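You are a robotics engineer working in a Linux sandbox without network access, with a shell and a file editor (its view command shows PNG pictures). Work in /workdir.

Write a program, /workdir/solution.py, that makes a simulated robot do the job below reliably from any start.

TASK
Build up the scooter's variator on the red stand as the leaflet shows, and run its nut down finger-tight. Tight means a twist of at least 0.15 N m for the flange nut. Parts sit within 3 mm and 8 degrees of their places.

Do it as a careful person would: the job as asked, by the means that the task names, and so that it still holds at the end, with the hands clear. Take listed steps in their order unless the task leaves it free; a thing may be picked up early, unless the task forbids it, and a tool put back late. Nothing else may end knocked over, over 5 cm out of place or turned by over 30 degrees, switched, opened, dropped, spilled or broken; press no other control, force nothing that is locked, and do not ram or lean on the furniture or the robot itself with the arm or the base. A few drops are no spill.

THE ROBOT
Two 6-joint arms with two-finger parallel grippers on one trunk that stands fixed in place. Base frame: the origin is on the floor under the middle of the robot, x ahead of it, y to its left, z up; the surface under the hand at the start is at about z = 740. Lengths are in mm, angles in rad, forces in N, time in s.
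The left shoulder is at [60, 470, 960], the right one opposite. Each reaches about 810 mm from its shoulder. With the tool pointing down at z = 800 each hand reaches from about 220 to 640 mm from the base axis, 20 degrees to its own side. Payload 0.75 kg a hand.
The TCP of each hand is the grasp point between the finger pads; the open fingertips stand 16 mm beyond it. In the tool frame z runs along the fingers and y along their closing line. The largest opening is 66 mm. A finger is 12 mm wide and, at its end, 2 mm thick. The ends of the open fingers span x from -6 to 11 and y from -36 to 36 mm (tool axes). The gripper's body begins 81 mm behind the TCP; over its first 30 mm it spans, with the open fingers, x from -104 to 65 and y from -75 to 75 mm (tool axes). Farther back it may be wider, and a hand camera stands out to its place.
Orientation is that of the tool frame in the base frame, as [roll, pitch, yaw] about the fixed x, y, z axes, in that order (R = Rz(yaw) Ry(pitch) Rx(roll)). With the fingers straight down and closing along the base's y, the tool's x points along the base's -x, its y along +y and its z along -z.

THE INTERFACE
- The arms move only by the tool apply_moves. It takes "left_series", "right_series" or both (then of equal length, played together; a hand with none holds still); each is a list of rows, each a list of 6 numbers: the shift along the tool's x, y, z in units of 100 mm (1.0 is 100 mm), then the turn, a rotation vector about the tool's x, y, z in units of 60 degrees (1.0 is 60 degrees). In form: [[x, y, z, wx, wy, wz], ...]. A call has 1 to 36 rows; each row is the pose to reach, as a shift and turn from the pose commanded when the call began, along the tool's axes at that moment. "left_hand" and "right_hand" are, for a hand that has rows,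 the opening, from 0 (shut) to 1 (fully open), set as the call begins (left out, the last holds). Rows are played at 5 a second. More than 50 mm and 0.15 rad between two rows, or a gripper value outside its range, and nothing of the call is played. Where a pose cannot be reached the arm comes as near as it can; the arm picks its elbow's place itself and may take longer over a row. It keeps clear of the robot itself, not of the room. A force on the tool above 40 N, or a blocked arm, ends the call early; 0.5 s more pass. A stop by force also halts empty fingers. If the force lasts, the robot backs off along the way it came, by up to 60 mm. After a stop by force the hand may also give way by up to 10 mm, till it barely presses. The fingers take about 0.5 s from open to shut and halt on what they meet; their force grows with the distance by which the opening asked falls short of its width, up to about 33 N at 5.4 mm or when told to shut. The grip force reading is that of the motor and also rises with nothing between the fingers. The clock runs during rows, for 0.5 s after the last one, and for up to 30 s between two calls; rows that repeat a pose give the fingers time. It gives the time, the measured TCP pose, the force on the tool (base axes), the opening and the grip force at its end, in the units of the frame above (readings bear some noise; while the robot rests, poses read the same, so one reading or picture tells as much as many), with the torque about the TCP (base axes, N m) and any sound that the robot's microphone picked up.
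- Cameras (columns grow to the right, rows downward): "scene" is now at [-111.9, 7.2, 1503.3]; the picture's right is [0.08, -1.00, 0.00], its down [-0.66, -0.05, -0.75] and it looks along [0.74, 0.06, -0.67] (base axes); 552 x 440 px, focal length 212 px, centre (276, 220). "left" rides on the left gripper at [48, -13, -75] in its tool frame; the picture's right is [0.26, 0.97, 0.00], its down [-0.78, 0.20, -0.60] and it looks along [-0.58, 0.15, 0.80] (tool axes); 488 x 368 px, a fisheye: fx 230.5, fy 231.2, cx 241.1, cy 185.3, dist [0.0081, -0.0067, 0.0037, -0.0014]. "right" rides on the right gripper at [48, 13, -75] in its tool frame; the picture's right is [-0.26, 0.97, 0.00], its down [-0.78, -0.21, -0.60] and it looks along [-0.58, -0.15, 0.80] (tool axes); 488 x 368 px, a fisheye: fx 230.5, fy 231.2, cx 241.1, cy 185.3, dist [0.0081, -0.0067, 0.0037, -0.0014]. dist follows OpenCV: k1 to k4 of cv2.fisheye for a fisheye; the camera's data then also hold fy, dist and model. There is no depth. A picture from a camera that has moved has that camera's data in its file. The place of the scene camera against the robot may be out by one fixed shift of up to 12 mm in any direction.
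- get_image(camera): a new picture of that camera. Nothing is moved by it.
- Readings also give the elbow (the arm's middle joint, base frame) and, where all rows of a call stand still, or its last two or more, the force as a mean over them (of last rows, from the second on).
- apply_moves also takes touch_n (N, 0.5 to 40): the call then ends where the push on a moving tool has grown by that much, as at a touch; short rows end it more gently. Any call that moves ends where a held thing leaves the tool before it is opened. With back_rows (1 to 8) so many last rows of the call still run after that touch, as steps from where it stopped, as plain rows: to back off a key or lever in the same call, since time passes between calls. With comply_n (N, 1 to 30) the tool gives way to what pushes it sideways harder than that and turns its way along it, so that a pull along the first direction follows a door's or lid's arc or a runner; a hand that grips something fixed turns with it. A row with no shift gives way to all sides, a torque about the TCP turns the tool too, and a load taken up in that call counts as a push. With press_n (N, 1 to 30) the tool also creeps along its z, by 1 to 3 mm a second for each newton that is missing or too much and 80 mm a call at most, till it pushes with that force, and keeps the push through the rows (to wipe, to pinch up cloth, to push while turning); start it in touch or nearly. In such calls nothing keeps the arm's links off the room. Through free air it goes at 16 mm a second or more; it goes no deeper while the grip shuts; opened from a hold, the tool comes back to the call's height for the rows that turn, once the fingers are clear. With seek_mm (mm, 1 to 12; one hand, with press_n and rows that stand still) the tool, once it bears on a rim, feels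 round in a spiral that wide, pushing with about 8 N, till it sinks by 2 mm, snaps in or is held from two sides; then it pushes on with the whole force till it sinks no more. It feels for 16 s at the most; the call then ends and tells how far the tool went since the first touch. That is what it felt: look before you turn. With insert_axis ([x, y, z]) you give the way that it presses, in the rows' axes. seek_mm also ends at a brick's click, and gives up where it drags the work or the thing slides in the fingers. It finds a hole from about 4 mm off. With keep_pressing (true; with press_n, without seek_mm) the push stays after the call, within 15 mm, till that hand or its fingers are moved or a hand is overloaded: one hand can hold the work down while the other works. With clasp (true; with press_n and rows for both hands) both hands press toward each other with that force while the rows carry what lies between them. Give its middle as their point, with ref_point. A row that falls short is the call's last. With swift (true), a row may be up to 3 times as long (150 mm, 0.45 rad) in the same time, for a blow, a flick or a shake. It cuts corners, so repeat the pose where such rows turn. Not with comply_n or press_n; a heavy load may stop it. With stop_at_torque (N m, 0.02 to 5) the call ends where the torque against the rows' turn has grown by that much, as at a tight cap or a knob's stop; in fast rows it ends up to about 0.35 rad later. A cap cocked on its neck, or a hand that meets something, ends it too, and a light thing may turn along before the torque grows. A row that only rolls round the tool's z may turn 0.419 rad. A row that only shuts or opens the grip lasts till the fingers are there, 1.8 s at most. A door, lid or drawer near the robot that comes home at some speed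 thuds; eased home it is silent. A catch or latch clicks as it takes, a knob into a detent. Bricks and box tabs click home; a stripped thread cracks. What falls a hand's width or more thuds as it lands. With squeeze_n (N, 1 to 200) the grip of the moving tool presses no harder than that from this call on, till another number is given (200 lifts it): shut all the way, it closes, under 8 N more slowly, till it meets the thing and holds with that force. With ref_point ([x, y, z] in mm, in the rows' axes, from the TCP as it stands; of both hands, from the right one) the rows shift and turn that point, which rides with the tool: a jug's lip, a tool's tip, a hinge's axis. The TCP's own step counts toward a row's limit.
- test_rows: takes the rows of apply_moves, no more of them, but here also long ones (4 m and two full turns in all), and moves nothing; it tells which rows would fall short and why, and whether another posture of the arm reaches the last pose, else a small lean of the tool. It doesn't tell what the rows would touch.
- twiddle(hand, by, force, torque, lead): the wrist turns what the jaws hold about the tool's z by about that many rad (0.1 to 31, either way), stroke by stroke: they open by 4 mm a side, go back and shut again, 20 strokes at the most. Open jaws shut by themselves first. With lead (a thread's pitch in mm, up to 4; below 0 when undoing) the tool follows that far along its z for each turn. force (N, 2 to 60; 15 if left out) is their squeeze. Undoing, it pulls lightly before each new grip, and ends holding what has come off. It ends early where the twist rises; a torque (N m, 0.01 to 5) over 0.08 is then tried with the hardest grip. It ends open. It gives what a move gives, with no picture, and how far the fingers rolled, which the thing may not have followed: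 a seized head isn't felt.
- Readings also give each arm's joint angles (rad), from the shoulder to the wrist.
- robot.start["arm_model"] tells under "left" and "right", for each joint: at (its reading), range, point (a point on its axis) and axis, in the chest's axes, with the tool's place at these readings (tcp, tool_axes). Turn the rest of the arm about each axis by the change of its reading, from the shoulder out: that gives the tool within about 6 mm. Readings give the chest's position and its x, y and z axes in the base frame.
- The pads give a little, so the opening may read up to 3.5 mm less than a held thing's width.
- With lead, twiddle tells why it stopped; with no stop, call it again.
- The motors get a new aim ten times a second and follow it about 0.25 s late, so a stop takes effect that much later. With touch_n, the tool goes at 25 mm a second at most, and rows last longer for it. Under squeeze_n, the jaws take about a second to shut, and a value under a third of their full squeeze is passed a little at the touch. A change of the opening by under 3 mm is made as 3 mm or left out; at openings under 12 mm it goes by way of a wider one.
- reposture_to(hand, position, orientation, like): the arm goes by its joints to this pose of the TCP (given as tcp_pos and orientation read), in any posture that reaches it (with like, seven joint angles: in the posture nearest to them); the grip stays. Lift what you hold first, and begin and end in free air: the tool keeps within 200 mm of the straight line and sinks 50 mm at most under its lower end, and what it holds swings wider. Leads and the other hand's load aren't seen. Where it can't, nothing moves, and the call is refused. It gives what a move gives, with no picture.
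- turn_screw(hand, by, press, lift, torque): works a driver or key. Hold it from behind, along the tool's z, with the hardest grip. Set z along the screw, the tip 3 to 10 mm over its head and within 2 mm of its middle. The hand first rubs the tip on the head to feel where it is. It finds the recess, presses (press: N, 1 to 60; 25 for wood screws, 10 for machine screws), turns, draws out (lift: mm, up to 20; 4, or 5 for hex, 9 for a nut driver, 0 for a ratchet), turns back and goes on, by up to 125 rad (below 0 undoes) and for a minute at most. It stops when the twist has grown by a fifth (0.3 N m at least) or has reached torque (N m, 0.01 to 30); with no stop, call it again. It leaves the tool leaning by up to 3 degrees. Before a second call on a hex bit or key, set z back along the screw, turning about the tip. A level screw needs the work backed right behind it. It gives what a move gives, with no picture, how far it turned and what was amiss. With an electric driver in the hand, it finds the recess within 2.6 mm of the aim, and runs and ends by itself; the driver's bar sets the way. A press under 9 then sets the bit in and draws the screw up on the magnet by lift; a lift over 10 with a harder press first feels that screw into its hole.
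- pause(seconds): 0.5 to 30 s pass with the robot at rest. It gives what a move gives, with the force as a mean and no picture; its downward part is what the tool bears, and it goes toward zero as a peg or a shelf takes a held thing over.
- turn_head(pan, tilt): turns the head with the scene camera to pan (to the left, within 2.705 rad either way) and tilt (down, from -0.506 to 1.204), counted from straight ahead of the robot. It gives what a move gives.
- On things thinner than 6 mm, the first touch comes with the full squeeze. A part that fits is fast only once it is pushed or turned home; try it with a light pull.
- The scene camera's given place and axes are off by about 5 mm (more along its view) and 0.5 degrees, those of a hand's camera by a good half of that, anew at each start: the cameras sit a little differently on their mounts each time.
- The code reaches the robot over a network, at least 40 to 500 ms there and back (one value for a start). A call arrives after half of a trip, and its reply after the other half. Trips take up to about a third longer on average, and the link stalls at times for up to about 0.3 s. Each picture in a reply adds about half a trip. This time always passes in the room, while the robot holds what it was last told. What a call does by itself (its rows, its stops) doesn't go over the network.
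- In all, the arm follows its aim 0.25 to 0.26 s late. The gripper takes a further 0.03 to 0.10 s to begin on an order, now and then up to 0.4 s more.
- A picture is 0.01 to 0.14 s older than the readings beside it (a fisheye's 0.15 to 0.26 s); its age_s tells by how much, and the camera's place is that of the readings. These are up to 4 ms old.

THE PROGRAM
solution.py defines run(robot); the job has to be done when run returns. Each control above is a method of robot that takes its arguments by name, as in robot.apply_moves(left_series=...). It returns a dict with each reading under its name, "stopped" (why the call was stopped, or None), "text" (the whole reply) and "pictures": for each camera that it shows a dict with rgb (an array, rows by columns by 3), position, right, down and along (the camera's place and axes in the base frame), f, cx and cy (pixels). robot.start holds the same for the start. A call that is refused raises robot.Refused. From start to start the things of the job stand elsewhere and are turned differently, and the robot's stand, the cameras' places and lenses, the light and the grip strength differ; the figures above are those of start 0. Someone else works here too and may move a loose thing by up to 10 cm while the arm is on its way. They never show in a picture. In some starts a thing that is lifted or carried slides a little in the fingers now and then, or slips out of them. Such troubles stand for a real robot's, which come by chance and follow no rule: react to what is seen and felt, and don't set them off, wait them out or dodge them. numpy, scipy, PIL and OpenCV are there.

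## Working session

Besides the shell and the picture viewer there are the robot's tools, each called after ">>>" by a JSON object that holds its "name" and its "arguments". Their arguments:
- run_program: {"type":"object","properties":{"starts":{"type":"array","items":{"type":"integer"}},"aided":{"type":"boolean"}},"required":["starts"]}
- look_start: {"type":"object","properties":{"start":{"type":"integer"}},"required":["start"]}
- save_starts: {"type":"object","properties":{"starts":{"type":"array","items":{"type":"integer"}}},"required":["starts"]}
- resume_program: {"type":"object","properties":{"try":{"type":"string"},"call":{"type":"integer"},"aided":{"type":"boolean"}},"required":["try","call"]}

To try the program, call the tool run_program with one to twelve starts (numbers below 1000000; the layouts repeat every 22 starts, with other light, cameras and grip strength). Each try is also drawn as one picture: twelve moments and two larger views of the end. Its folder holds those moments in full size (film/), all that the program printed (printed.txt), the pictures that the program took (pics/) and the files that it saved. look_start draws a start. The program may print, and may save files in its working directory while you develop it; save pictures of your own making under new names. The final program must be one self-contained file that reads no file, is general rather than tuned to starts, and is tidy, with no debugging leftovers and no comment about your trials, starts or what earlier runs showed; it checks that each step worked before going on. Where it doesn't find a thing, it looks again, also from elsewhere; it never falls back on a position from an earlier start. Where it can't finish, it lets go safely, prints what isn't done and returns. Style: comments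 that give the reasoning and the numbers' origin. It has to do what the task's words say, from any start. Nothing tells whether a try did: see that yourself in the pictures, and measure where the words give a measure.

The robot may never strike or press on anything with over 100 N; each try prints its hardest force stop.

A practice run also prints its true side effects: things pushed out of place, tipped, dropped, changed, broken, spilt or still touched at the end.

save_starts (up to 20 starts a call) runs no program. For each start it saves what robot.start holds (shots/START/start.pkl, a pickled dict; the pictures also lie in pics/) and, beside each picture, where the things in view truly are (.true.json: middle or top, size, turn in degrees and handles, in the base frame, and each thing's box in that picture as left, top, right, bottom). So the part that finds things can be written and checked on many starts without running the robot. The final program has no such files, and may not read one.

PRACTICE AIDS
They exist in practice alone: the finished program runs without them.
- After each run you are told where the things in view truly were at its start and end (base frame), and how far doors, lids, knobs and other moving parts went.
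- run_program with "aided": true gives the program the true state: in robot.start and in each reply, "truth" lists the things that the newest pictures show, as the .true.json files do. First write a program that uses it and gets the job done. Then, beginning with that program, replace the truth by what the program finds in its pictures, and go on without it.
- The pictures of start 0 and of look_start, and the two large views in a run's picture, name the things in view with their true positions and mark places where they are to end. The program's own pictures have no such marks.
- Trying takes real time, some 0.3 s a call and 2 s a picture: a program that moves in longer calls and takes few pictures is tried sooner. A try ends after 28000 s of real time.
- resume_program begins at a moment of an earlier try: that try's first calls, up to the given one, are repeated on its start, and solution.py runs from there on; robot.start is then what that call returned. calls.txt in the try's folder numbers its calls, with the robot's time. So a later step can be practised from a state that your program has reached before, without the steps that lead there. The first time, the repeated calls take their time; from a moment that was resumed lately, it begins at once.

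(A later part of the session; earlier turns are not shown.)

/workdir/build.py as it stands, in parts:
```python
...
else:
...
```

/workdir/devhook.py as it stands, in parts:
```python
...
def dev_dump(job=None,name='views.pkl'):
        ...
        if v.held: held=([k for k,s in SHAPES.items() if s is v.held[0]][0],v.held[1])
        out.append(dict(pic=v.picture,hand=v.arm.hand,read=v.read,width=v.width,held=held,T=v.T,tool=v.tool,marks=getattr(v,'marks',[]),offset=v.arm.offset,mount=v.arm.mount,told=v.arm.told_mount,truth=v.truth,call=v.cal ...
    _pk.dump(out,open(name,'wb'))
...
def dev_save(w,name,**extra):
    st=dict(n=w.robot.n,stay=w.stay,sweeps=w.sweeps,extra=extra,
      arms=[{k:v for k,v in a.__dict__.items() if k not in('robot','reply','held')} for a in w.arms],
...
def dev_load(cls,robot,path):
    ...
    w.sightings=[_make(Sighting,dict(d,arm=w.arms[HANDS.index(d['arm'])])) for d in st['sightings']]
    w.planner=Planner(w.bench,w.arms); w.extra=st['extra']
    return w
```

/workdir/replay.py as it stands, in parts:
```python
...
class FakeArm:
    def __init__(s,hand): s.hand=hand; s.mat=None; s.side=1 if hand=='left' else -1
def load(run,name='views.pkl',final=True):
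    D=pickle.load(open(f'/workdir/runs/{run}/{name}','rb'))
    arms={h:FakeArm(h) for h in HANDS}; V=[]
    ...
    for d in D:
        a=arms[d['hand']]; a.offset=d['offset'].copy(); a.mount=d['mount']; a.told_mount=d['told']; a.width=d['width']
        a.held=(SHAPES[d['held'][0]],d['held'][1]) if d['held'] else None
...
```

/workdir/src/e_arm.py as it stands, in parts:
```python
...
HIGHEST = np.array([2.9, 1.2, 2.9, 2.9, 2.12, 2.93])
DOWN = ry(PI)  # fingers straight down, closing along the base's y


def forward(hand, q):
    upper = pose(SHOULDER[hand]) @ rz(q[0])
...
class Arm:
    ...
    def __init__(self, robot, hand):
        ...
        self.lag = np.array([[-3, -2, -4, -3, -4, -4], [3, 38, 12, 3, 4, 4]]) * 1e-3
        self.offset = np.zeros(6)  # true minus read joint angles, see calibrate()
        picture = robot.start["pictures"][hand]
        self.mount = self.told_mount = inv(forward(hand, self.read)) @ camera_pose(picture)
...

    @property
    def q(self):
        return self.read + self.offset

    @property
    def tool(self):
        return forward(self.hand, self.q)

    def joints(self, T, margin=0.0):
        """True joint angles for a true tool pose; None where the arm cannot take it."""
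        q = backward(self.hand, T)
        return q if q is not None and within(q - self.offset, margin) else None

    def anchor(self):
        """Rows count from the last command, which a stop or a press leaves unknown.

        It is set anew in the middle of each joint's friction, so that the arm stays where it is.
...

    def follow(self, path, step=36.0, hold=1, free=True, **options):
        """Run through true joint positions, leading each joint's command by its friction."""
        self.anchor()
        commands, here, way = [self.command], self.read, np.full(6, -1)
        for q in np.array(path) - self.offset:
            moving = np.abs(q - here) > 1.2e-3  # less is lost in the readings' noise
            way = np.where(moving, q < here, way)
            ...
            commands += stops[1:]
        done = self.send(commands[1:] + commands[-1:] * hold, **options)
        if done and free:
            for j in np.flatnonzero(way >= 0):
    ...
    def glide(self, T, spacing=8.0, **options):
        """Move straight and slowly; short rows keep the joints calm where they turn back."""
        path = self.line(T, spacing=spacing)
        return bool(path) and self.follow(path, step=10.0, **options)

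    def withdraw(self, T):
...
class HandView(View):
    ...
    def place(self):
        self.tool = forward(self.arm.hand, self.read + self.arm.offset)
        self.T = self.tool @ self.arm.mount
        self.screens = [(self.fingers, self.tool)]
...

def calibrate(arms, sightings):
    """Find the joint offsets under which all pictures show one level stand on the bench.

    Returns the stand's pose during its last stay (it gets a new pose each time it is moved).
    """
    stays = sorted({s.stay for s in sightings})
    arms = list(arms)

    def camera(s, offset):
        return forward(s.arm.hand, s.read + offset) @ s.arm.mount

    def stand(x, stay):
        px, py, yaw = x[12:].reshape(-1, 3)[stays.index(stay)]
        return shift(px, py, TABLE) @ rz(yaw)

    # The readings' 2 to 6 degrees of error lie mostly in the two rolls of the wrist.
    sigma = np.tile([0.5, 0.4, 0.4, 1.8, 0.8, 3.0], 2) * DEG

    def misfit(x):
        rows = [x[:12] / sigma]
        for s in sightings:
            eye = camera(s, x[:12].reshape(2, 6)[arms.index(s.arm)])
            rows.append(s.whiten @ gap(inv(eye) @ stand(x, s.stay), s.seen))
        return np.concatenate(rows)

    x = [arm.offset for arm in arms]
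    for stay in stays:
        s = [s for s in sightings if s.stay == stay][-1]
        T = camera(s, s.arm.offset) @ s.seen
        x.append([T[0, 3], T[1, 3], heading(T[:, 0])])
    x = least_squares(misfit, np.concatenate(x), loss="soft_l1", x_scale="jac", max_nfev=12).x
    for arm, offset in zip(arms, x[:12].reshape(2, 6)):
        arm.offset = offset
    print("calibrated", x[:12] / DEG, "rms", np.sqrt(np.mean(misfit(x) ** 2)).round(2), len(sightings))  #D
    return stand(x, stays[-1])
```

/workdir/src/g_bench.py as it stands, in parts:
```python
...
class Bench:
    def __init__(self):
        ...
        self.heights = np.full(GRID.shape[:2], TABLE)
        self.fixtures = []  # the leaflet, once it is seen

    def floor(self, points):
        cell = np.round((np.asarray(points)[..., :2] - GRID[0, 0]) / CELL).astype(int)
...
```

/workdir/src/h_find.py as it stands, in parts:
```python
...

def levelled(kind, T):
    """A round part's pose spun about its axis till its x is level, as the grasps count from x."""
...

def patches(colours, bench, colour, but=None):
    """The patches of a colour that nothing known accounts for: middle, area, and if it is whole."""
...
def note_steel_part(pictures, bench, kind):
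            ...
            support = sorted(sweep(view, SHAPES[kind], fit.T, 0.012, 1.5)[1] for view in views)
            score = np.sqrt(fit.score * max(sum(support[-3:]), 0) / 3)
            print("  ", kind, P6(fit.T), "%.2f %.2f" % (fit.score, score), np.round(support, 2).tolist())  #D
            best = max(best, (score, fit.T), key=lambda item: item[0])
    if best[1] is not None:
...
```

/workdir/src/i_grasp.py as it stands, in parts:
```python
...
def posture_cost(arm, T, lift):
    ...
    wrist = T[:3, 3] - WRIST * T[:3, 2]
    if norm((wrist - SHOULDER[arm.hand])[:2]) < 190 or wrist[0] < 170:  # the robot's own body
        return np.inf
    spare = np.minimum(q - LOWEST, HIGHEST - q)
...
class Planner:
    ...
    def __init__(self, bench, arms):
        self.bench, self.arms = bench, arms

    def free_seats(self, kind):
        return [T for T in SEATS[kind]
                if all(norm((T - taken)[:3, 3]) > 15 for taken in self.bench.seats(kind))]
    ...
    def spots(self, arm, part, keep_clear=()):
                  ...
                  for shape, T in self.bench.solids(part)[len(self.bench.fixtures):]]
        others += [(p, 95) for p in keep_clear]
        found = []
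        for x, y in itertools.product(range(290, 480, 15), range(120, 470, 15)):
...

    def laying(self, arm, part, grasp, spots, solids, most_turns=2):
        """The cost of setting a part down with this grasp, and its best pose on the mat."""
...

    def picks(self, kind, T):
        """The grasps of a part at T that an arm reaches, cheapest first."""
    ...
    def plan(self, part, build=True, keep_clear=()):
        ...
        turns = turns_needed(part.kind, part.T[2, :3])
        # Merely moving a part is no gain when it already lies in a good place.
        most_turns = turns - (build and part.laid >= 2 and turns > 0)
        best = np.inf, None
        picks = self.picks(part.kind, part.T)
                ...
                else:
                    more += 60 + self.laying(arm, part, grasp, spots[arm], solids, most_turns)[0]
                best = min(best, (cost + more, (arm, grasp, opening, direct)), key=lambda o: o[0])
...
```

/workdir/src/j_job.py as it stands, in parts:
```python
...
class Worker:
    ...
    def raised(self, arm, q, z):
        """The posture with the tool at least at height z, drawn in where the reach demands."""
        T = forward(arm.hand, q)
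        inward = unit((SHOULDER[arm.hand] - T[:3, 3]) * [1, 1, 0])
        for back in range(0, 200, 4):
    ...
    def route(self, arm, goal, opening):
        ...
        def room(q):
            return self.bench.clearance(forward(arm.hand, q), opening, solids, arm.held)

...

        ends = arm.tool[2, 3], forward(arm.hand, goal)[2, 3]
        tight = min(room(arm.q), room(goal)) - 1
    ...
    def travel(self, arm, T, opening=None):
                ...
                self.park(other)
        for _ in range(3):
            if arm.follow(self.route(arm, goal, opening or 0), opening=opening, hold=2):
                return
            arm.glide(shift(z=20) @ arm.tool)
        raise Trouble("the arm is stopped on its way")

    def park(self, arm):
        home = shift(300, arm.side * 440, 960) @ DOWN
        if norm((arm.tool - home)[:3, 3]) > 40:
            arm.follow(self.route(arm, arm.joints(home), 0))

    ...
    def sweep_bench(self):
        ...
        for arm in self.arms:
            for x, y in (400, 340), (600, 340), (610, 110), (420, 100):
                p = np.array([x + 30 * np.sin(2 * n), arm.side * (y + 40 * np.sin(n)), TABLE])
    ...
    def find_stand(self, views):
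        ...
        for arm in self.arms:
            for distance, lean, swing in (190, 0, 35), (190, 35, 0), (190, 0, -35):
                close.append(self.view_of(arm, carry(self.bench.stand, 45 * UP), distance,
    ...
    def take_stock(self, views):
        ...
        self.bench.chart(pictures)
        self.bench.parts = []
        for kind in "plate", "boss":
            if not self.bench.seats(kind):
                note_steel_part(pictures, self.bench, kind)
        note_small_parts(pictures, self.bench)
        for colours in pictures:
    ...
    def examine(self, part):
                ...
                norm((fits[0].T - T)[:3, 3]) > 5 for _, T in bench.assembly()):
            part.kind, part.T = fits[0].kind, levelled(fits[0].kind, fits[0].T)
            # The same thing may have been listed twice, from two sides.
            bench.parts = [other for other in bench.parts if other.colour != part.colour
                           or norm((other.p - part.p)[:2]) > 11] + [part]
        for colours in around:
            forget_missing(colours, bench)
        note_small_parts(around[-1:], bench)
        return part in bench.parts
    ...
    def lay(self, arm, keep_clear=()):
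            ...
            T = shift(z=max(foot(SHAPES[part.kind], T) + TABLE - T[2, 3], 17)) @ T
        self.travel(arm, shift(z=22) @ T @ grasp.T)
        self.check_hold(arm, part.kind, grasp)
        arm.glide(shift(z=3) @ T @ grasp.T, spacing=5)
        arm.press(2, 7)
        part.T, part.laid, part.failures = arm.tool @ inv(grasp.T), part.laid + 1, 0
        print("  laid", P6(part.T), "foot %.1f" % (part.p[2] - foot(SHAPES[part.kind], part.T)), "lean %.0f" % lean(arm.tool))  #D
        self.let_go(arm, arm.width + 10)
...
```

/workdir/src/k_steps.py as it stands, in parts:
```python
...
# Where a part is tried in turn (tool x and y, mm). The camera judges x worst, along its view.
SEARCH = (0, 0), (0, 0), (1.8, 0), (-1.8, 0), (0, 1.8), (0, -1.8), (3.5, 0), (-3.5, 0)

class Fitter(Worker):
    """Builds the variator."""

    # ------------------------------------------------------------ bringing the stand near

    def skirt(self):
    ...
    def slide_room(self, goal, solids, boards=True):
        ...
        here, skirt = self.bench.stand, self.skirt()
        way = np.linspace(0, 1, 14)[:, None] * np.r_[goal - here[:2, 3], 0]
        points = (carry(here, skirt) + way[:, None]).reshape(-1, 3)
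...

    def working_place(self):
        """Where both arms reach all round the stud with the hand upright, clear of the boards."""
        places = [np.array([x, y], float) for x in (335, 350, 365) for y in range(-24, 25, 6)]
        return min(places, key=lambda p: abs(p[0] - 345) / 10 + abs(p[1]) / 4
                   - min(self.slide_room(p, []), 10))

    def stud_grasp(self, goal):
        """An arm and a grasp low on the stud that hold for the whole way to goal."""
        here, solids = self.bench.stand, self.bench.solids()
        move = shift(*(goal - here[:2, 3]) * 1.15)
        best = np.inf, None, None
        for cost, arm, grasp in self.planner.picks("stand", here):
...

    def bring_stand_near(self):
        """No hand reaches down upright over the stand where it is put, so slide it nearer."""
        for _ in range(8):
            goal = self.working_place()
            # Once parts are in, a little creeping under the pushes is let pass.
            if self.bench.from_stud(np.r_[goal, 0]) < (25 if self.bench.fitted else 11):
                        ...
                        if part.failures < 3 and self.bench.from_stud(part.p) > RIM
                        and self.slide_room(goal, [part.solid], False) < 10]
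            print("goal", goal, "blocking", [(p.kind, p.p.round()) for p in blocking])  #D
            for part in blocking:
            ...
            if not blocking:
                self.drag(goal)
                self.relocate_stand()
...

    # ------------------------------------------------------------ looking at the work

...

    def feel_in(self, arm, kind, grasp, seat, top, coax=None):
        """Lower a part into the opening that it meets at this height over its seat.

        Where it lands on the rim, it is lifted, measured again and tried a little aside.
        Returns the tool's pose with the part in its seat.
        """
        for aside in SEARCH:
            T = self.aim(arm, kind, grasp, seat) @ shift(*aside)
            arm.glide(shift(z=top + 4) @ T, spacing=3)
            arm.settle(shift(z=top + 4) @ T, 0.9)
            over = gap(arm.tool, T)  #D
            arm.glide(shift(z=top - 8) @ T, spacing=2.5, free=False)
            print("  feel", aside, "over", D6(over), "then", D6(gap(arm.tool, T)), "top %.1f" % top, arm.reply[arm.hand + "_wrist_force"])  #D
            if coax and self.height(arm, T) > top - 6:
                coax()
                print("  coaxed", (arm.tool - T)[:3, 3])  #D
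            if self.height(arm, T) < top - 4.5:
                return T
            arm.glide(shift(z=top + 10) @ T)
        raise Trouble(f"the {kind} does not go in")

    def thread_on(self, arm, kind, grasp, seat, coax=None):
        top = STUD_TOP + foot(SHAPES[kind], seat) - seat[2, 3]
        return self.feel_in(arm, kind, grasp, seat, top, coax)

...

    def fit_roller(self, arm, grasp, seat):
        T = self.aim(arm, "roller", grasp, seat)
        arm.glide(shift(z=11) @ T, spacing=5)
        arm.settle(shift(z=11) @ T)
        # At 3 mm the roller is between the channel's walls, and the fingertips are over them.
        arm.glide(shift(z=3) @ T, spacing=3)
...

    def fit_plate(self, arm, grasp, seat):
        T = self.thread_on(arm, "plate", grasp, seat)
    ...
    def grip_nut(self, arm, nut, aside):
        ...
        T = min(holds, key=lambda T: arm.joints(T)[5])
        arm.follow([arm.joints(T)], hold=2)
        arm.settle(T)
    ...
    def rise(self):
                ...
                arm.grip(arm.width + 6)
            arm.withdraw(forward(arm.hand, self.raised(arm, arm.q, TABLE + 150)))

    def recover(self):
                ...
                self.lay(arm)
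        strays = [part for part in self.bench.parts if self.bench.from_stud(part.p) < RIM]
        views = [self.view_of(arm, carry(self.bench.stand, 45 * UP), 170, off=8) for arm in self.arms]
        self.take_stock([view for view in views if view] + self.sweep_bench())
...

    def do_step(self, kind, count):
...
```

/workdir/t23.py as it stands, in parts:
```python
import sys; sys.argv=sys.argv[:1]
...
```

```bash
cd /workdir; cat > t35.py <<'E'
exec(open('/workdir/replay.py').read())
arms,V=load('021_start67')
pic={h:[v for v in V if v.arm.hand==h][0] for h in HANDS}
class A(Arm):
    def __init__(s,h): s.hand=h; s.side=1 if h=='left' else -1; s.offset=np.zeros(6); s.mount=arms[h].mount; s.held=None; s.width=66; s.flange=np.zeros(2)
w=Fitter.__new__(Fitter); w.bench=Bench(); w.arms=[A(h) for h in HANDS]
cells=np.dstack([GRID,np.full(GRID.shape[:2],750.)])[::2,::2]
def cover(specs):
    n=np.zeros(cells.shape[:2])
    for arm in w.arms:
        for x,y,sw in specs:
            T=w.viewpoint(arm,np.array([x,arm.side*y,TABLE]),250,lean=5,swing=sw*arm.side,off=8)
            if T is None: print('none',x,y); continue
            v=View(pic[arm.hand].picture,T@arm.mount,[(finger_shape(66),T)])
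            P=cells.reshape(-1,3); ok=np.linalg.norm(P-v.eye,axis=1)<400
            for d in (14,0,0),(-14,0,0),(0,14,0),(0,-14,0): ok&=v.sees(P+d)
            n+=ok.reshape(n.shape)
            if arm.side>0: print((x,y,sw),P6(T),np.round(arm.joints(T),2))
    im=np.array([(255,0,0),(255,200,0),(0,200,0),(0,120,0)],np.uint8)[np.minimum(n,3).astype(int)]
    im=cv2.resize(im,None,fx=4,fy=4,interpolation=cv2.INTER_NEAREST)
    for x in range(300,800,100): im[int((x-230)/1.5)]=0
    for y in range(-500,600,100): im[:,int((y+600)/1.5)]=0
    return im
S=eval(sys.argv[1])
save([cover(s) for s in S],cols=2)
E
python3 t35.py "[[(400,340,0),(600,340,0),(610,110,0),(420,100,0)],[(290,380,0),(600,340,0),(610,110,0),(300,110,0),(450,230,0)],[(330,400,60),(560,380,30),(600,130,-20),(400,200,-60),(290,90,0)],[(300,250,-60),(450,420,0),(640,300,0),(520,60,30),(330,60,-40)]]"
```

```text
(400, 340, 0) [397.6 343.8 913.5 | z 0.08 -0.03 -1.00 yaw 159.1] [-0.36  0.06  2.   -0.    0.99  0.01]
(600, 340, 0) [597.1 343.5 913.5 | z 0.08 -0.02 -1.00 yaw 166.5] [-0.23  0.69  1.02 -0.    1.35  0.01]
(610, 110, 0) [583.3 130.7 910.2 | z 0.22 -0.14 -0.97 yaw 146.8] [-0.57  0.9   0.66 -0.    1.32  0.  ]
(420, 100, 0) [419.4 104.5 913.5 | z 0.06 -0.06 -1.00 yaw 134.2] [-0.79  0.54  1.29 -0.    1.23  0.01]
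(290, 380, 0) [287.6 383.9 913.5 | z 0.08 -0.03 -1.00 yaw 158.6] [-0.36 -0.3   2.41 -0.    0.95  0.01]
(600, 340, 0) [597.1 343.5 913.5 | z 0.08 -0.02 -1.00 yaw 166.5] [-0.23  0.69  1.02 -0.    1.35  0.01]
(610, 110, 0) [583.3 130.7 910.2 | z 0.22 -0.14 -0.97 yaw 146.8] [-0.57  0.9   0.66 -0.    1.32  0.  ]
(300, 110, 0) [300.3 114.5 913.5 | z 0.05 -0.07 -1.00 yaw 123.7] [-0.98  0.27  1.72 -0.    1.07  0.01]
(450, 230, 0) [448.3 234.2 913.5 | z 0.07 -0.05 -1.00 yaw 148.4] [-0.55  0.34  1.6  -0.    1.11  0.01]
(330, 400, 60) [325.5 399.3 913.5 | z 0.06 0.06 -1.00 yaw -134.5] [-0.32 -0.17  2.28  0.09  1.   -1.16]
(560, 380, 30) [555.7 381.3 913.5 | z 0.08 0.03 -1.00 yaw -160.2] [-0.19  0.51  1.33  0.05  1.23 -0.55]
(600, 130, -20) [581.5 158.3 910.2 | z 0.16 -0.20 -0.97 yaw 127.8] [-0.51  0.82  0.81 -0.11  1.27  0.43]
(400, 200, -60) [403.2 203.2 913.5 | z -0.01 -0.09 -1.00 yaw 81.5] [-0.63  0.31  1.65 -0.09  1.14  1.13]
(290, 90, 0) [290.5 94.5 913.5 | z 0.05 -0.07 -1.00 yaw 121.2] [-1.02  0.3   1.67 -0.    1.09  0.01]
(300, 250, -60) [303.4 252.9 913.5 | z -0.02 -0.09 -1.00 yaw 77.5] [-0.68 -0.01  2.1  -0.09  1.02  1.16]
(450, 420, 0) [446.8 423.2 913.5 | z 0.09 -0.01 -1.00 yaw 172.7] [-0.12  0.15  1.89 -0.    1.02  0.01]
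(640, 300, 0) [608.4 312.1 910.2 | z 0.25 -0.07 -0.97 yaw 163.7] [-0.28  0.63  1.15 -0.    1.1   0.01]
(520, 60, 30) [487.6 69.5 910.2 | z 0.25 -0.05 -0.97 yaw 168.3] [-0.8   0.73  0.97  0.16  1.22 -0.64]
(330, 60, -40) [333.1 63.3 913.5 | z -0.01 -0.09 -1.00 yaw 83.4] [-0.96  0.47  1.39 -0.06  1.21  0.75]
```

View /tmp/m.png

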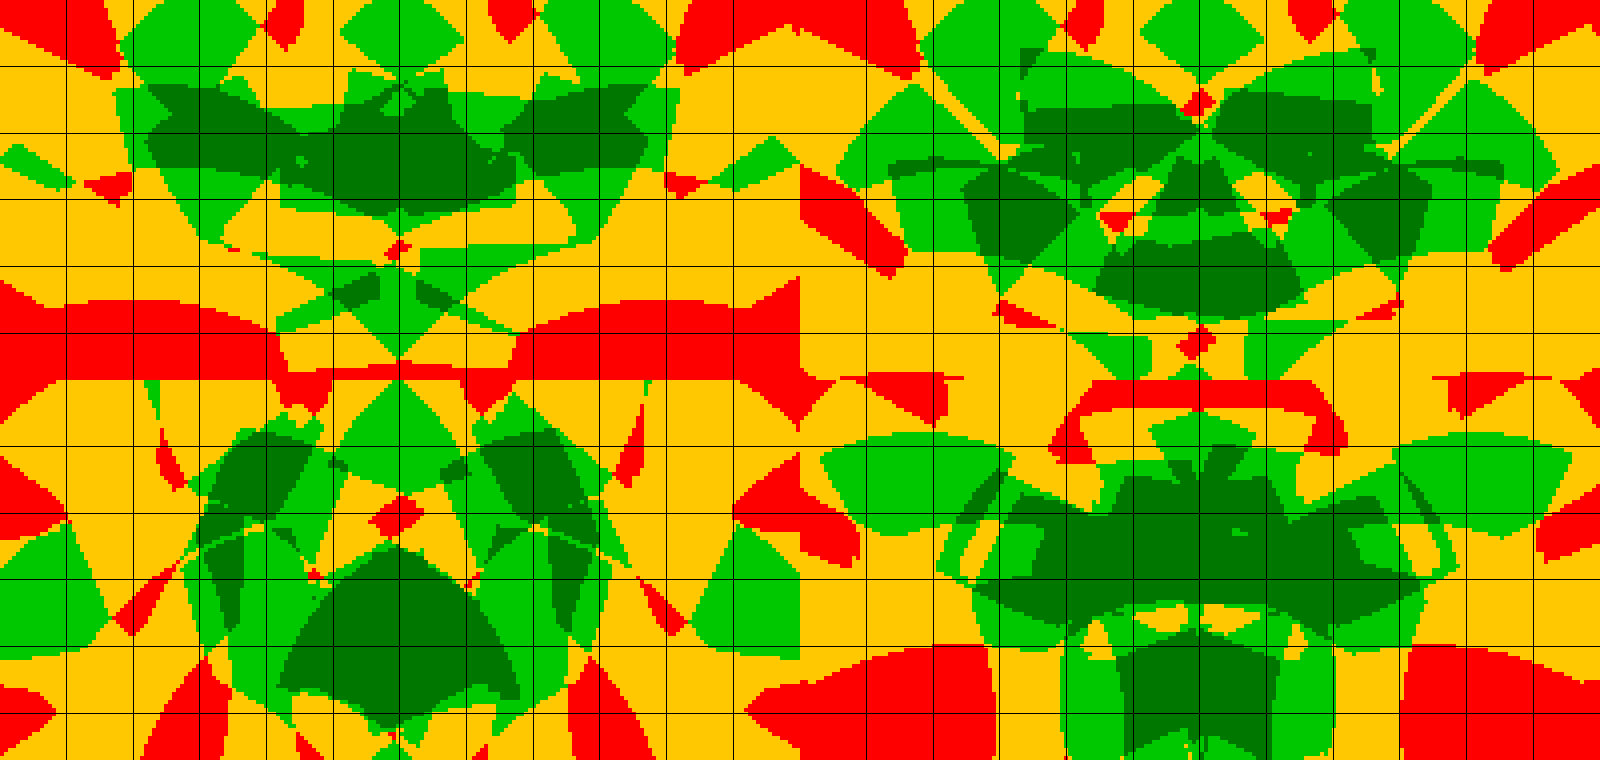

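```bash
cd /workdir; cp -r src src_v2; cat edit.py; cat > /tmp/ed1.py <<'E'
exec(open('/workdir/edit.py').read())
# ---- arm: flange, body keep-out, easing
sub('e_arm','''DOWN = ry(PI)  # fingers straight down, closing along the base's y
''','''DOWN = ry(PI)  # fingers straight down, closing along the base's y
# The middle of the gripper's body. By test_rows, the robot keeps it ahead of x = 250 when low.
BODY = np.array([-30, 0, -110.0])
''')
sub('e_arm','''        self.offset = np.zeros(6)  # true minus read joint angles, see calibrate()
''','''        # True minus read joint angles, and the gripper's shift off the wrist's axis: calibrate().
        self.offset, self.flange = np.zeros(6), np.zeros(2)
''')
between('e_arm','''    @property
    def tool(self):''','''    def anchor(self):''','''    @property
    def tool(self):
        return self.at(self.q)

    def at(self, q):
        return forward(self.hand, q) @ shift(*self.flange)

    def joints(self, T, margin=0.0):
        """True joint angles for a true tool pose; None where the arm cannot take it."""
        x, _, z = carry(T, BODY)
        if x < 257 + 100 * margin and z < 930:
            return None
        q = backward(self.hand, T @ shift(*-self.flange))
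        return q if q is not None and within(q - self.offset, margin) else None

''')
sub('e_arm','''    def follow(self, path, step=36.0, hold=1, free=True, **options):''','''    def follow(self, path, step=36.0, free=True, **options):''')
sub('e_arm','''        done = self.send(commands[1:] + commands[-1:] * hold, **options)
''','''        # Braking from full speed would carry the joints through their friction, 15 mm too far.
        shares = (0.5, 0.8, 0.95, 1, 1) if step > 20 else (1, 1)
        a, b = commands[-2:]
        done = self.send(commands[1:-1] + [a + (b - a) * share for share in shares], **options)
''')
sub('e_arm','''        self.tool = forward(self.arm.hand, self.read + self.arm.offset)
''','''        self.tool = self.arm.at(self.read + self.arm.offset)
''')
between('e_arm','''def calibrate(arms, sightings):''','''    print("calibrated"''','''def calibrate(arms, sightings):
    """Find the arms' errors under which all pictures show one level stand on the bench.

    Returns the stand's pose during its last stay (it gets a new pose each time it is moved).
    """
    stays = sorted({s.stay for s in sightings})

    def camera(s, x):
        errors = x[:16].reshape(2, 8)[arms.index(s.arm)]
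        return forward(s.arm.hand, s.read + errors[:6]) @ shift(*errors[6:]) @ s.arm.mount

    def stand(x, stay):
        px, py, yaw = x[16:].reshape(-1, 3)[stays.index(stay)]
        return shift(px, py, TABLE) @ rz(yaw)

    # The readings' 2 to 6 degrees of error lie mostly in the two rolls of the wrist.
    sigma = np.tile([*np.radians([0.5, 0.4, 0.4, 1.8, 0.8, 3.0]), 1.2, 1.2], 2)

    def misfit(x):
        return np.concatenate([x[:16] / sigma] + [
            s.whiten @ gap(inv(camera(s, x)) @ stand(x, s.stay), s.seen) for s in sightings])

    x = np.concatenate([np.r_[arm.offset, arm.flange] for arm in arms])
    for stay in stays:
        s = [s for s in sightings if s.stay == stay][-1]
        T = camera(s, x) @ s.seen
        x = np.r_[x, T[:2, 3], heading(T[:, 0])]
    x = least_squares(misfit, x, loss="soft_l1", x_scale="jac", max_nfev=12).x
    for arm, errors in zip(arms, x[:16].reshape(2, 8)):
        arm.offset, arm.flange = errors[:6], errors[6:]
''')
sub('e_arm','''print("calibrated", x[:12] / DEG, "rms"''','''print("calibrated", x[:16] / np.tile([DEG] * 6 + [1, 1], 2), "rms"''')
sub('i_grasp','''    if norm((wrist - SHOULDER[arm.hand])[:2]) < 190 or wrist[0] < 170:  # the robot's own body
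''','''    if norm((wrist - SHOULDER[arm.hand])[:2]) < 190:  # the arm would fold onto itself
''')
sub('j_job','''        T = forward(arm.hand, q)
        inward''','''        T = arm.at(q)
        inward''')
sub('j_job','''self.bench.clearance(forward(arm.hand, q), opening''','''self.bench.clearance(arm.at(q), opening''')
sub('j_job','''ends = arm.tool[2, 3], forward(arm.hand, goal)[2, 3]''','''ends = arm.tool[2, 3], arm.at(goal)[2, 3]''')
between('j_job','''        for _ in range(3):
            if arm.follow(self.route''','''    def park''','''        for _ in range(3):
            if not arm.follow(self.route(arm, goal, opening or 0), opening=opening):
                arm.glide(shift(z=20) @ arm.tool)
            elif norm((arm.tool - T)[:3, 3]) < 25:
                print("   arrived", D6(gap(arm.tool, T))) if norm((arm.tool - T)[:3, 3]) > 6 else None  #D
                return
            print("   short", D6(gap(arm.tool, T)), arm.read, goal)  #D
        raise Trouble("the arm does not get to where it was sent")

''')
sub('k_steps','''arm.follow([arm.joints(T)], hold=2)''','''arm.follow([arm.joints(T)])''')
sub('k_steps','''arm.withdraw(forward(arm.hand, self.raised(arm, arm.q, TABLE + 150)))''','''arm.withdraw(arm.at(self.raised(arm, arm.q, TABLE + 150)))''')
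sub('j_job','''(190, 0, 35), (190, 35, 0), (190, 0, -35):''','''(190, 0, 75), (190, 35, 0), (190, 0, -75):''')
sub('j_job','''            for x, y in (400, 340), (600, 340), (610, 110), (420, 100):''','''            for x, y in (290, 370), (450, 400), (600, 340), (610, 110), (440, 150), (300, 110):''')
E
python3 /tmp/ed1.py; sed -i 's/offset=v.arm.offset,/offset=v.arm.offset,flange=v.arm.flange,/' devhook.py; python3 - <<'E'
s=open('/workdir/replay.py').read()
s=s.replace("s.side=1 if hand=='left' else -1\n","s.side=1 if hand=='left' else -1\n    at=Arm.at\n",1).replace("a.mount=d['mount'];","a.flange=d.get('flange',np.zeros(2)); a.mount=d['mount'];")
open('/workdir/replay.py','w').write(s)
s=open('/workdir/t22.py').read().replace("s.offset=np.zeros(6)","s.offset=np.zeros(6); s.flange=np.zeros(2)")
open('/workdir/t22.py','w').write(s)
E
grep -n "hold=\|forward(" src/[j-k]*.py; python3 tab.py 1 | head -30
```

```text
def sub(path, old, new):
    path='/workdir/src/'+path+'.py'
    s=open(path).read()
    assert s.count(old)==1, (path, old, s.count(old))
    open(path,'w').write(s.replace(old,new))
def between(path, start, end, new):
    path='/workdir/src/'+path+'.py'
    s=open(path).read()
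    assert s.count(start)==1, (path, start, s.count(start))
    i=s.index(start); j=s.index(end,i+1) if end else len(s)
    open(path,'w').write(s[:i]+new+s[j:])
--- 1
   variat 1 (532,47,781 y-90 t0)
   steel  1 (578,135,751 y4 t90)
   ramp p 1 (495,-105,763 y79 t0)
   roller 6 (509,236,759 y-96 t0) (503,-209,759 y24 t0) (568,310,759 y-170 t0) (660,-250,750 y85 t0) (417,356,747 y-37 t90) (611,-88,759 y103 t0)
   slide  3 (521,324,758 y120 t0) (567,227,758 y-44 t0) (527,393,746 y-144 t90)
   flange 1 (589,-271,755 y166 t0)
   parts  2 (525,-170,748 y-95 t0) (540,265,748 y-90 t0)
```

```bash
cd /workdir; cat > /tmp/ed2.py <<'E'
exec(open('/workdir/edit.py').read())
sub('e_arm','''        """Run through true joint positions, leading each joint's command by its friction."""
        self.anchor()
''','''        """Run through true joint positions, leading each joint's command by its friction."""
        if not path:
            return False
        self.anchor()
''')
sub('e_arm','''        path = self.line(T, spacing=spacing)
        return bool(path) and self.follow(path, step=10.0, **options)
''','''        return self.follow(self.line(T, spacing=spacing), step=10.0, **options)
''')
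# ---- planner
sub('i_grasp','''        self.bench, self.arms = bench, arms

''','''        self.bench, self.arms = bench, arms
        self.shunned = []  # places where a part could not be set down

''')
sub('i_grasp','''        others += [(p, 95) for p in keep_clear]
''','''        others += [(p, 95) for p in keep_clear] + [(p, 10) for p in self.shunned]
''')
between('i_grasp','''    def laying(self''','''    def picks''','''    def laying(self, arm, part, grasp, spots, solids):
        """The cost of setting a part down with this grasp, and its best pose on the mat."""
        best = np.inf, None
        for cost, turns, R in sorted(self.layings(part.kind, grasp), key=lambda o: o[0] + 100 * o[1]):
            height = UP * foot(SHAPES[part.kind], R)
            for (rank, p), yaw in itertools.product(enumerate(spots), range(0, 360, 20)):
                T = pose(p + height) @ rz(yaw * DEG) @ R
                total = cost + 100 * turns + 2 * rank
                if total < best[0]:
                    total += posture_cost(arm, T @ grasp.T, 35)
                if total < best[0] and turns == 1 and SYMMETRY[part.kind]:
                    # The grasp that is to stand it up will have to lean in from its top.
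                    onward = pose(T[:3, 3]) @ rz(heading(T[:, 2])) @ ry(50 * DEG) @ DOWN
                    total += min(posture_cost(arm, onward @ rz(PI / 2), 30), 40)
                if total < best[0]:
                    total += room_cost(self.bench.clearance(T @ grasp.T, grasp.width + 10, solids))
                best = min(best, (total, T), key=lambda option: option[0])
        return best

''')
sub('i_grasp','''        # Merely moving a part is no gain when it already lies in a good place.
        most_turns = turns - (build and part.laid >= 2 and turns > 0)
''','')
sub('i_grasp','''spots[arm], solids, most_turns)[0]''','''spots[arm], solids)[0]''')
# ---- job
sub('j_job','''        self.travel(arm, shift(z=22) @ T @ grasp.T)
        self.check_hold(arm, part.kind, grasp)
        arm.glide(shift(z=3) @ T @ grasp.T, spacing=5)
        arm.press(2, 7)
        part.T, part.laid, part.failures = arm.tool @ inv(grasp.T), part.laid + 1, 0
''','''        self.planner.shunned.append(T[:2, 3])  # till the place has proved good
        self.travel(arm, shift(z=22) @ T @ grasp.T)
        self.check_hold(arm, part.kind, grasp)
        arm.glide(shift(z=3) @ T @ grasp.T, spacing=5)
        arm.press(2, 7)
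        part.T, part.laid, part.failures = arm.tool @ inv(grasp.T), part.laid + 1, 0
        if part.p[2] - foot(SHAPES[part.kind], part.T) > TABLE + 12:
            raise Trouble(f"the {part.kind} does not get down to the mat")
        self.planner.shunned.pop()
''')
between('j_job','''        self.bench.parts = []
        for kind in "plate", "boss":''','''        note_small_parts(pictures, self.bench)''','''        for kind in "plate", "boss":
            if not self.bench.seats(kind) and not self.candidates(kind):
                note_steel_part(pictures, self.bench, kind)
''')
sub('j_job','''            part.kind, part.T = fits[0].kind, levelled(fits[0].kind, fits[0].T)
''','''            part.kind, part.T = fits[0].kind, resting(pictures[-1].view, fits[0], bench)
''')
sub('j_job','''                           or norm((other.p - part.p)[:2]) > 11] + [part]
''','''                           or norm((other.p - part.p)[:2]) > 11] + [part]
        elif grey:
            bench.decoys.append(part.p)
''')
sub('g_bench','''        self.fixtures = []  # the leaflet, once it is seen
''','''        self.fixtures = []  # the leaflet, once it is seen
        self.decoys = []  # places where something looked like a steel part only from afar
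''')
between('h_find','''def levelled(kind, T):''','''def patches''','''def resting(view, fit, bench):
    """A fit's pose as the grasps need it: not sunk into the bench, and a round part's x level."""
    T, shape = fit.T, SHAPES[fit.kind]
    # Blur makes a small part look smaller, and so up to 4 mm farther away.
    lowest = bench.floors(T[:3, 3], shape.radius + 3)[0] - 1 + foot(shape, T)
    if 0 < lowest - T[2, 3] < 5:
        T = pose(view.on_level(view.pixel(T[:3, 3]), lowest), T[:3, :3])
    return levelled(fit.kind, T)


def levelled(kind, T):
    if SYMMETRY[kind] or abs(T[2, 2]) > 0.97:
        return T
    x = unit(np.cross(UP, T[:3, 2]))
    return pose(T[:3, 3], np.c_[x, np.cross(T[:3, 2], x), T[:3, 2]])


''')
sub('h_find','''            score = np.sqrt(fit.score * max(sum(support[-3:]), 0) / 3)
''','''            score = np.sqrt(fit.score * max(sum(support[-3:]), 0) / 3)
            score *= 0.6 ** sum(norm(fit.T[:3, 3] - decoy) < 25 for decoy in bench.decoys)
''')
# ---- steps
sub('k_steps','''        strays = [part for part in self.bench.parts if self.bench.from_stud(part.p) < RIM]
''','')
sub('k_steps','''        self.bench.parts += [part for part in strays if part.colour == "grey"]
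''','')
between('k_steps','''    def working_place(self):''','''    def stud_grasp''','''    def working_place(self):
        """Where both arms reach all round the stud with the hand upright, clear of the boards.

        The slides go in farthest out and have to be upright, so their side is favoured.
        """
        side = np.sign(sum(part.p[1] for part in self.candidates("slide")))
        places = [np.array([x, y], float) for x in (335, 345, 355, 365) for y in range(-30, 31, 6)]
        return min(places, key=lambda p: abs(p[0] - 338) / 10 + abs(p[1] - 18 * side) / 5
                   - min(self.slide_room(p, []), 10))

''')
sub('k_steps','''        for _ in range(8):
            goal = self.working_place()
''','''        if self.goal is None:
            self.goal = self.working_place()
        for _ in range(8):
''')
s=open('/workdir/src/k_steps.py').read()
i=s.index('    def bring_stand_near'); j=s.index('    # ------------------------------------------------------------ looking at the work')
s=s[:i]+s[i:j].replace('np.r_[goal','np.r_[self.goal').replace('slide_room(goal','slide_room(self.goal').replace('"goal", goal','"goal", self.goal').replace('[goal]','[self.goal]').replace('drag(goal)','drag(self.goal)')+s[j:]
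open('/workdir/src/k_steps.py','w').write(s)
sub('k_steps','''    """Builds the variator."""
''','''    """Builds the variator."""

    goal = None  # the place chosen for the stand
''')
between('k_steps','''    def feel_in(self''','''    def thread_on''','''    def feel_in(self, arm, kind, grasp, seat, top, coax=None):
        """Lower a part into the opening that it meets at this height over its seat.

        Where it lands on the rim, it is lifted, measured again and tried a little aside.
        Returns the tool's pose with the part in its seat.
        """
        # A roller's fingers meet the channel's walls before it is 4.5 mm in.
        sunk = 5.2 if kind == "roller" else top - 4.5
        for aside in [(x, y) for x, y in SEARCH if kind != "roller" or x == 0]:
            T = self.aim(arm, kind, grasp, seat) @ shift(*aside)
            arm.glide(shift(z=top + 4) @ T, spacing=3)
            arm.settle(shift(z=top + 4) @ T, 0.9)
            over = gap(arm.tool, T)  #D
            arm.glide(shift(z=sunk - 3.5) @ T, spacing=2.5, free=False)
            print("  feel", aside, "over", D6(over), "then", D6(gap(arm.tool, T)), "top %.1f" % top, arm.reply[arm.hand + "_wrist_force"])  #D
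            if coax and self.height(arm, T) > sunk - 1.5:
                coax()
                print("  coaxed", (arm.tool - T)[:3, 3])  #D
            if self.height(arm, T) < sunk:
                return T
            arm.glide(shift(z=top + 10) @ T)
        raise Trouble(f"the {kind} does not go in")

''')
between('k_steps','''    def fit_roller(self''','''    def fit_plate''','''    def fit_roller(self, arm, grasp, seat):
        # Its underside meets the top of the channel's walls 7 mm over the seat.
        self.feel_in(arm, "roller", grasp, seat, 7)

''')
sub('k_steps','''SEARCH = (0, 0), (0, 0), (1.8, 0), (-1.8, 0), (0, 1.8), (0, -1.8), (3.5, 0), (-3.5, 0)''','''SEARCH = (0, 0), (0, 0), (1.8, 0), (-1.8, 0), (0, 1.6), (0, -1.6), (3.5, 0), (-3.5, 0)''')
E
python3 /tmp/ed2.py; sed -i 's/w.planner=Planner(w.bench,w.arms);/w.planner=Planner(w.bench,w.arms); w.goal=st.get("goal");/; s/st=dict(n=w.robot.n,/st=dict(n=w.robot.n,goal=w.goal,/' devhook.py; time python3 t22.py $(seq 0 21) | cut -c1-330
```

```text
== 0 goal [335.  18.] room 24 ('left', 10) block [] 0.3s
  boss l2/0 1s;  roller l24/30 0s;  roller r29/30 0s;  roller r13/0 1s;  roller l18/0 0s;  roller r19/15 0s;  plate r5/3 0s;  slide l1/0 0s;  slide l5/0 0s;  slide l5/0 0s;  nut r1/0 0s;
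== 1 goal [335.  18.] room 12 ('left', 25) block ['boss'] 0.2s
  boss l98/40 l0/0 2s;  roller l12/0 1s;  roller r10/0 0s;  roller l12/0 0s;  roller r83/20 r14/0 1s;  roller l98/40 l12/0 2s;  roller r89/30 r27/5 0s;  plate r6/0 0s;  slide l2/0 0s;  slide l6/4 0s;  slide l111/35 l4/0 1s;  nut r5/0 0s;
== 2 goal [335. -18.] room 9 ('right', 15) block [] 0.2s
  boss l20/14 1s;  roller l98/40 l10/0 2s;  roller r11/0 1s;  roller l17/15 0s;  roller r98/40 r11/0 3s;  roller l116/35 l13/0 1s;  roller r105/29 r12/0 2s;  plate r3/6 0s;  slide l5/0 0s;  slide l10/0 0s;  slide l16/10 0s;  nut r213/23 r1/0 0s;
== 3 goal [335.  18.] room 27 ('left', 20) block [] 0.2s
  boss l180/41 l0/0 1s;  roller l16/0 1s;  roller r31/30 0s;  roller l12/0 1s;  roller r70/5 r13/0 1s;  roller r99/40 r12/0 2s;  plate r6/8 0s;  slide l169/0 l101/39 l3/0 1s;  nut r1/0 0s;
== 4 goal [335.  18.] room 9 ('left', 30) block [] 0.1s
  boss l1/0 1s;  roller l22/0 1s;  roller r15/0 0s;  roller l99/40 l11/0 3s;  roller r13/0 1s;  roller l13/0 0s;  roller r27/30 0s;  plate r5/8 0s;  slide l5/0 0s;  slide l4/0 0s;  slide l6/0 0s;  nut r71/4 r1/0 0s;
== 5 goal [335.  18.] room 24 ('left', 25) block [] 0.2s
  boss l0/0 1s;  roller l12/0 1s;  roller r11/0 1s;  roller l28/15 0s;  roller r23/30 0s;  roller l98/40 l11/0 3s;  roller r105/35 r13/0 2s;  plate r5/0 0s;  slide l5/0 0s;  slide l4/0 0s;  slide l14/10 0s;  nut r1/0 0s;
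== 6 goal [335.  18.] room 36 ('left', 10) block [] 0.2s
  boss l0/0 1s;  roller l13/0 0s;  roller r105/35 r11/0 2s;  roller l103/45 l13/0 3s;  roller r11/0 0s;  roller l40/0 0s;  roller r27/30 0s;  plate r20/6 0s;  slide l2/0 0s;  slide l4/0 0s;  nut r74/10 r1/0 0s;
== 7 goal [335.  12.] room 9 ('right', 5) block ['slide'] 0.2s
  boss l0/0 1s;  roller l17/15 1s;  roller r81/15 r13/0 1s;  roller l29/40 0s;  roller r11/0 0s;  roller r52/50 0s;  roller r18/0 0s;  plate r4/7 0s;  slide l125/35 l2/0 1s;  slide l13/4 0s;  slide l93/35 l8/5 0s;  nut r1/0 0s;
== 8 goal [335.  18.] room 39 ('left', 30) block ['slide'] 0.2s
  boss l5/0 1s;  roller l16/15 0s;  roller r11/0 0s;  roller l24/30 0s;  roller r18/15 0s;  roller l29/30 0s;  roller r19/15 0s;  plate r94/33 r1/0 0s;  slide l111/35 l3/0 1s;  slide l82/0 l4/0 0s;  slide l102/35 l5/0 0s;  nut r0/0 0s;
== 9 goal [335.  30.] room 3 ('left', 20) block [] 0.2s
  boss l19/14 1s;  roller l12/0 1s;  roller r101/50 r12/0 3s;  roller l98/40 l11/0 2s;  roller r25/30 0s;  roller r28/5 0s;  plate r9/4 0s;  slide l1/0 0s;  slide l4/0 0s;  slide l2/0 0s;  nut r3/0 0s;
== 10 goal [335.  18.] room 27 ('left', 20) block [] 0.2s
  boss l0/0 1s;  roller l12/0 1s;  roller r13/0 1s;  roller l13/0 1s;  roller r153/45 r12/0 1s;  roller l22/30 0s;  roller r80/15 r14/0 0s;  plate r5/8 0s;  slide l4/0 0s;  slide l1/0 0s;  slide l184/10 l101/39 l5/0 1s;  nut r0/0 0s;
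== 11 goal [335.  18.] room 18 ('right', 30) block ['roller'] 0.2s
  boss l0/0 1s;  roller l24/15 1s;  roller r16/0 1s;  roller l103/35 l12/0 2s;  roller r16/15 0s;  roller l19/0 0s;  roller r99/40 r25/5 0s;  plate r1/0 0s;  slide l3/0 0s;  slide l168/0 l101/39 l4/0 1s;  slide l8/0 0s;  nut r71/4 r0/0 0s;
== 12 goal [335.   6.] room 12 ('right', 25) block ['slide'] 0.2s
  boss l4/0 1s;  roller l10/0 0s;  roller r12/0 1s;  roller l22/30 0s;  roller r99/40 r11/0 3s;  roller l110/29 l12/0 2s;  roller r13/0 0s;  plate r0/0 0s;  slide l175/0 l100/39 l3/0 1s;  slide l84/19 l3/0 0s;  slide l7/0 0s;  nut r84/25 r1/0 0s;
== 13 goal [335.  18.] room 0 ('left', 20) block [] 0.2s
  boss l0/0 1s;  roller r14/15 0s;  roller l17/15 0s;  roller r34/30 0s;  roller l100/50 l13/0 4s;  roller r15/0 0s;  plate r9/4 0s;  slide NONE at [637.0 188.0 746.0 | z -0.02 -1.00 0.00 yaw -91.0] 0s;  slide l4/0 0s;  slide l4/0 0s;  nut r1/0 0s;
== 14 goal [335.  18.] room 18 ('left', 25) block [] 0.2s
  boss l22/14 1s;  roller l107/29 l11/0 3s;  roller r24/30 0s;  roller l13/0 1s;  roller r12/0 0s;  roller l93/30 l14/0 1s;  roller r14/0 0s;  plate r3/0 0s;  slide l2/0 0s;  slide l2/0 0s;  slide l3/0 0s;  nut r1/0 0s;
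== 15 goal [335.  18.] room 26 ('right', 25) block [] 0.2s
  boss l0/0 1s;  roller l11/0 1s;  roller r25/30 0s;  roller l28/30 0s;  roller r15/0 0s;  roller l13/0 0s;  roller r24/15 0s;  plate r4/8 0s;  slide l200/39 l95/34 l1/0 1s;  slide l87/25 l4/0 0s;  slide l4/0 0s;  nut r29/32 0s;
== 16 goal [335.  18.] room 27 ('right', 25) block [] 0.2s
  boss l13/10 1s;  roller l74/10 l11/0 1s;  roller r15/15 0s;  roller l13/0 1s;  roller r11/0 0s;  roller l13/0 0s;  roller r75/10 r13/0 0s;  plate r4/8 0s;  slide l3/0 0s;  slide l2/0 0s;  slide l5/0 0s;  nut r1/0 0s;
== 17 goal [335.  30.] room 6 ('left', 10) block ['plate'] 0.2s
  boss l0/0 1s;  roller l17/0 1s;  roller r11/0 0s;  roller l17/15 0s;  roller r108/45 r15/0 2s;  roller l12/0 0s;  roller r32/5 0s;  plate r9/3 0s;  slide l2/0 0s;  slide l190/19 l105/34 l3/0 1s;  slide l2/0 0s;  nut r3/0 0s;
== 18 goal [335.  18.] room 12 ('left', 35) block ['slide'] 0.2s
  boss l91/40 l0/0 2s;  roller l12/0 1s;  roller r12/0 1s;  roller l12/0 1s;  roller r11/0 0s;  roller l13/0 1s;  roller r15/0 0s;  plate r3/0 0s;  slide l208/45 l95/34 l2/0 1s;  slide l3/0 0s;  slide l4/0 0s;  nut r52/29 0s;
== 19 goal [335.   6.] room 10 ('right', 5) block [] 0.2s
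  boss l19/14 1s;  roller l12/0 1s;  roller r12/0 1s;  roller l26/30 0s;  roller r104/45 r12/0 3s;  roller l75/10 l13/0 1s;  roller r25/30 0s;  plate r5/8 0s;  slide l7/0 0s;  slide l3/0 0s;  slide l13/10 0s;  nut r0/0 0s;
== 20 goal [335.  18.] room 15 ('left', 35) block [] 0.1s
  boss l20/14 1s;  roller l16/15 1s;  roller r32/45 0s;  roller l12/0 1s;  roller r13/0 0s;  roller l12/0 0s;  roller r41/35 0s;  plate r4/0 0s;  slide l6/0 0s;  slide l19/10 0s;  slide l11/0 0s;  nut r1/0 0s;
== 21 goal [335.  18.] room 36 ('left', 10) block ['roller'] 0.2s
  boss l0/0 1s;  roller l12/0 1s;  roller r75/10 r12/0 1s;  roller l13/0 1s;  roller r16/0 0s;  roller l18/15 0s;  roller r102/45 r15/0 4s;  plate r1/0 0s;  slide l2/0 0s;  slide l190/25 l92/49 l4/0 1s;  slide l12/0 0s;  nut r76/10 r0/0 0s;
real	2m23.978s
user	2m22.938s
sys	0m0.647s
```

```bash
cd /workdir; cat > /tmp/ed3.py <<'E'
exec(open('/workdir/edit.py').read())
sub('i_grasp','''                    total += min(posture_cost(arm, onward @ rz(PI / 2), 30), 40)
''','''                    total += sum(min(posture_cost(arm, onward @ rz(a), 30), 20) for a in (0, PI))
''')
E
python3 /tmp/ed3.py; python3 tab.py 13; python3 - <<'E'
import tab
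for t in tab.things(13):
    if t['name'] in('parts board','slide piece'): print(t)
E
python3 build.py; ls shots | head -30 | tr '\n' ' '; ls shots/13 shots/13/pics
```

```text
--- 13
   variat 1 (538,78,781 y-94 t0)
   steel  1 (438,270,768 y-26 t0)
   ramp p 1 (520,-111,763 y168 t0)
   roller 5 (607,-250,759 y23 t7) (598,209,759 y128 t0) (609,-142,759 y-93 t3) (518,171,747 y-6 t90) (545,-213,759 y127 t7)
   slide  3 (637,188,746 y-91 t90) (619,416,758 y-168 t0) (513,319,758 y106 t0)
   flange 1 (424,-227,755 y-156 t0)
   parts  2 (540,315,748 y-90 t0) (534,-139,748 y-93 t0)
{'name': 'slide piece', 'centre': [637.0, 188.0, 746.0], 'size': [12.0, 20.0, 19.0], 'yaw': -91.0, 'tilt': 90, 'foot_top_z': [740.0, 752.0]}
{'name': 'slide piece', 'centre': [619.0, 416.0, 758.0], 'size': [12.0, 20.0, 19.0], 'yaw': -168.0, 'tilt': 0, 'foot_top_z': [749.0, 768.0]}
{'name': 'slide piece', 'centre': [513.0, 319.0, 758.0], 'size': [12.0, 20.0, 19.0], 'yaw': 106.0, 'tilt': 0, 'foot_top_z': [749.0, 768.0]}
{'name': 'parts board', 'centre': [540.0, 315.0, 748.0], 'size': [220.0, 220.0, 16.0], 'yaw': -90.0, 'tilt': 0, 'foot_top_z': [740.0, 756.0]}
{'name': 'parts board', 'centre': [534.0, -139.0, 748.0], 'size': [220.0, 220.0, 17.0], 'yaw': -93.0, 'tilt': 0, 'foot_top_z': [740.0, 757.0]}
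0 1 10 11 12 13 14 15 16 17 18 19 2 20 21 22 23 3 4 44 5 6 7 8 9 shots/13:
pics
start.pkl

shots/13/pics:
000_left.json
000_left.png
000_left.true.json
000_right.json
000_right.png
000_right.true.json
000_scene.json
000_scene.png
000_scene.true.json
```

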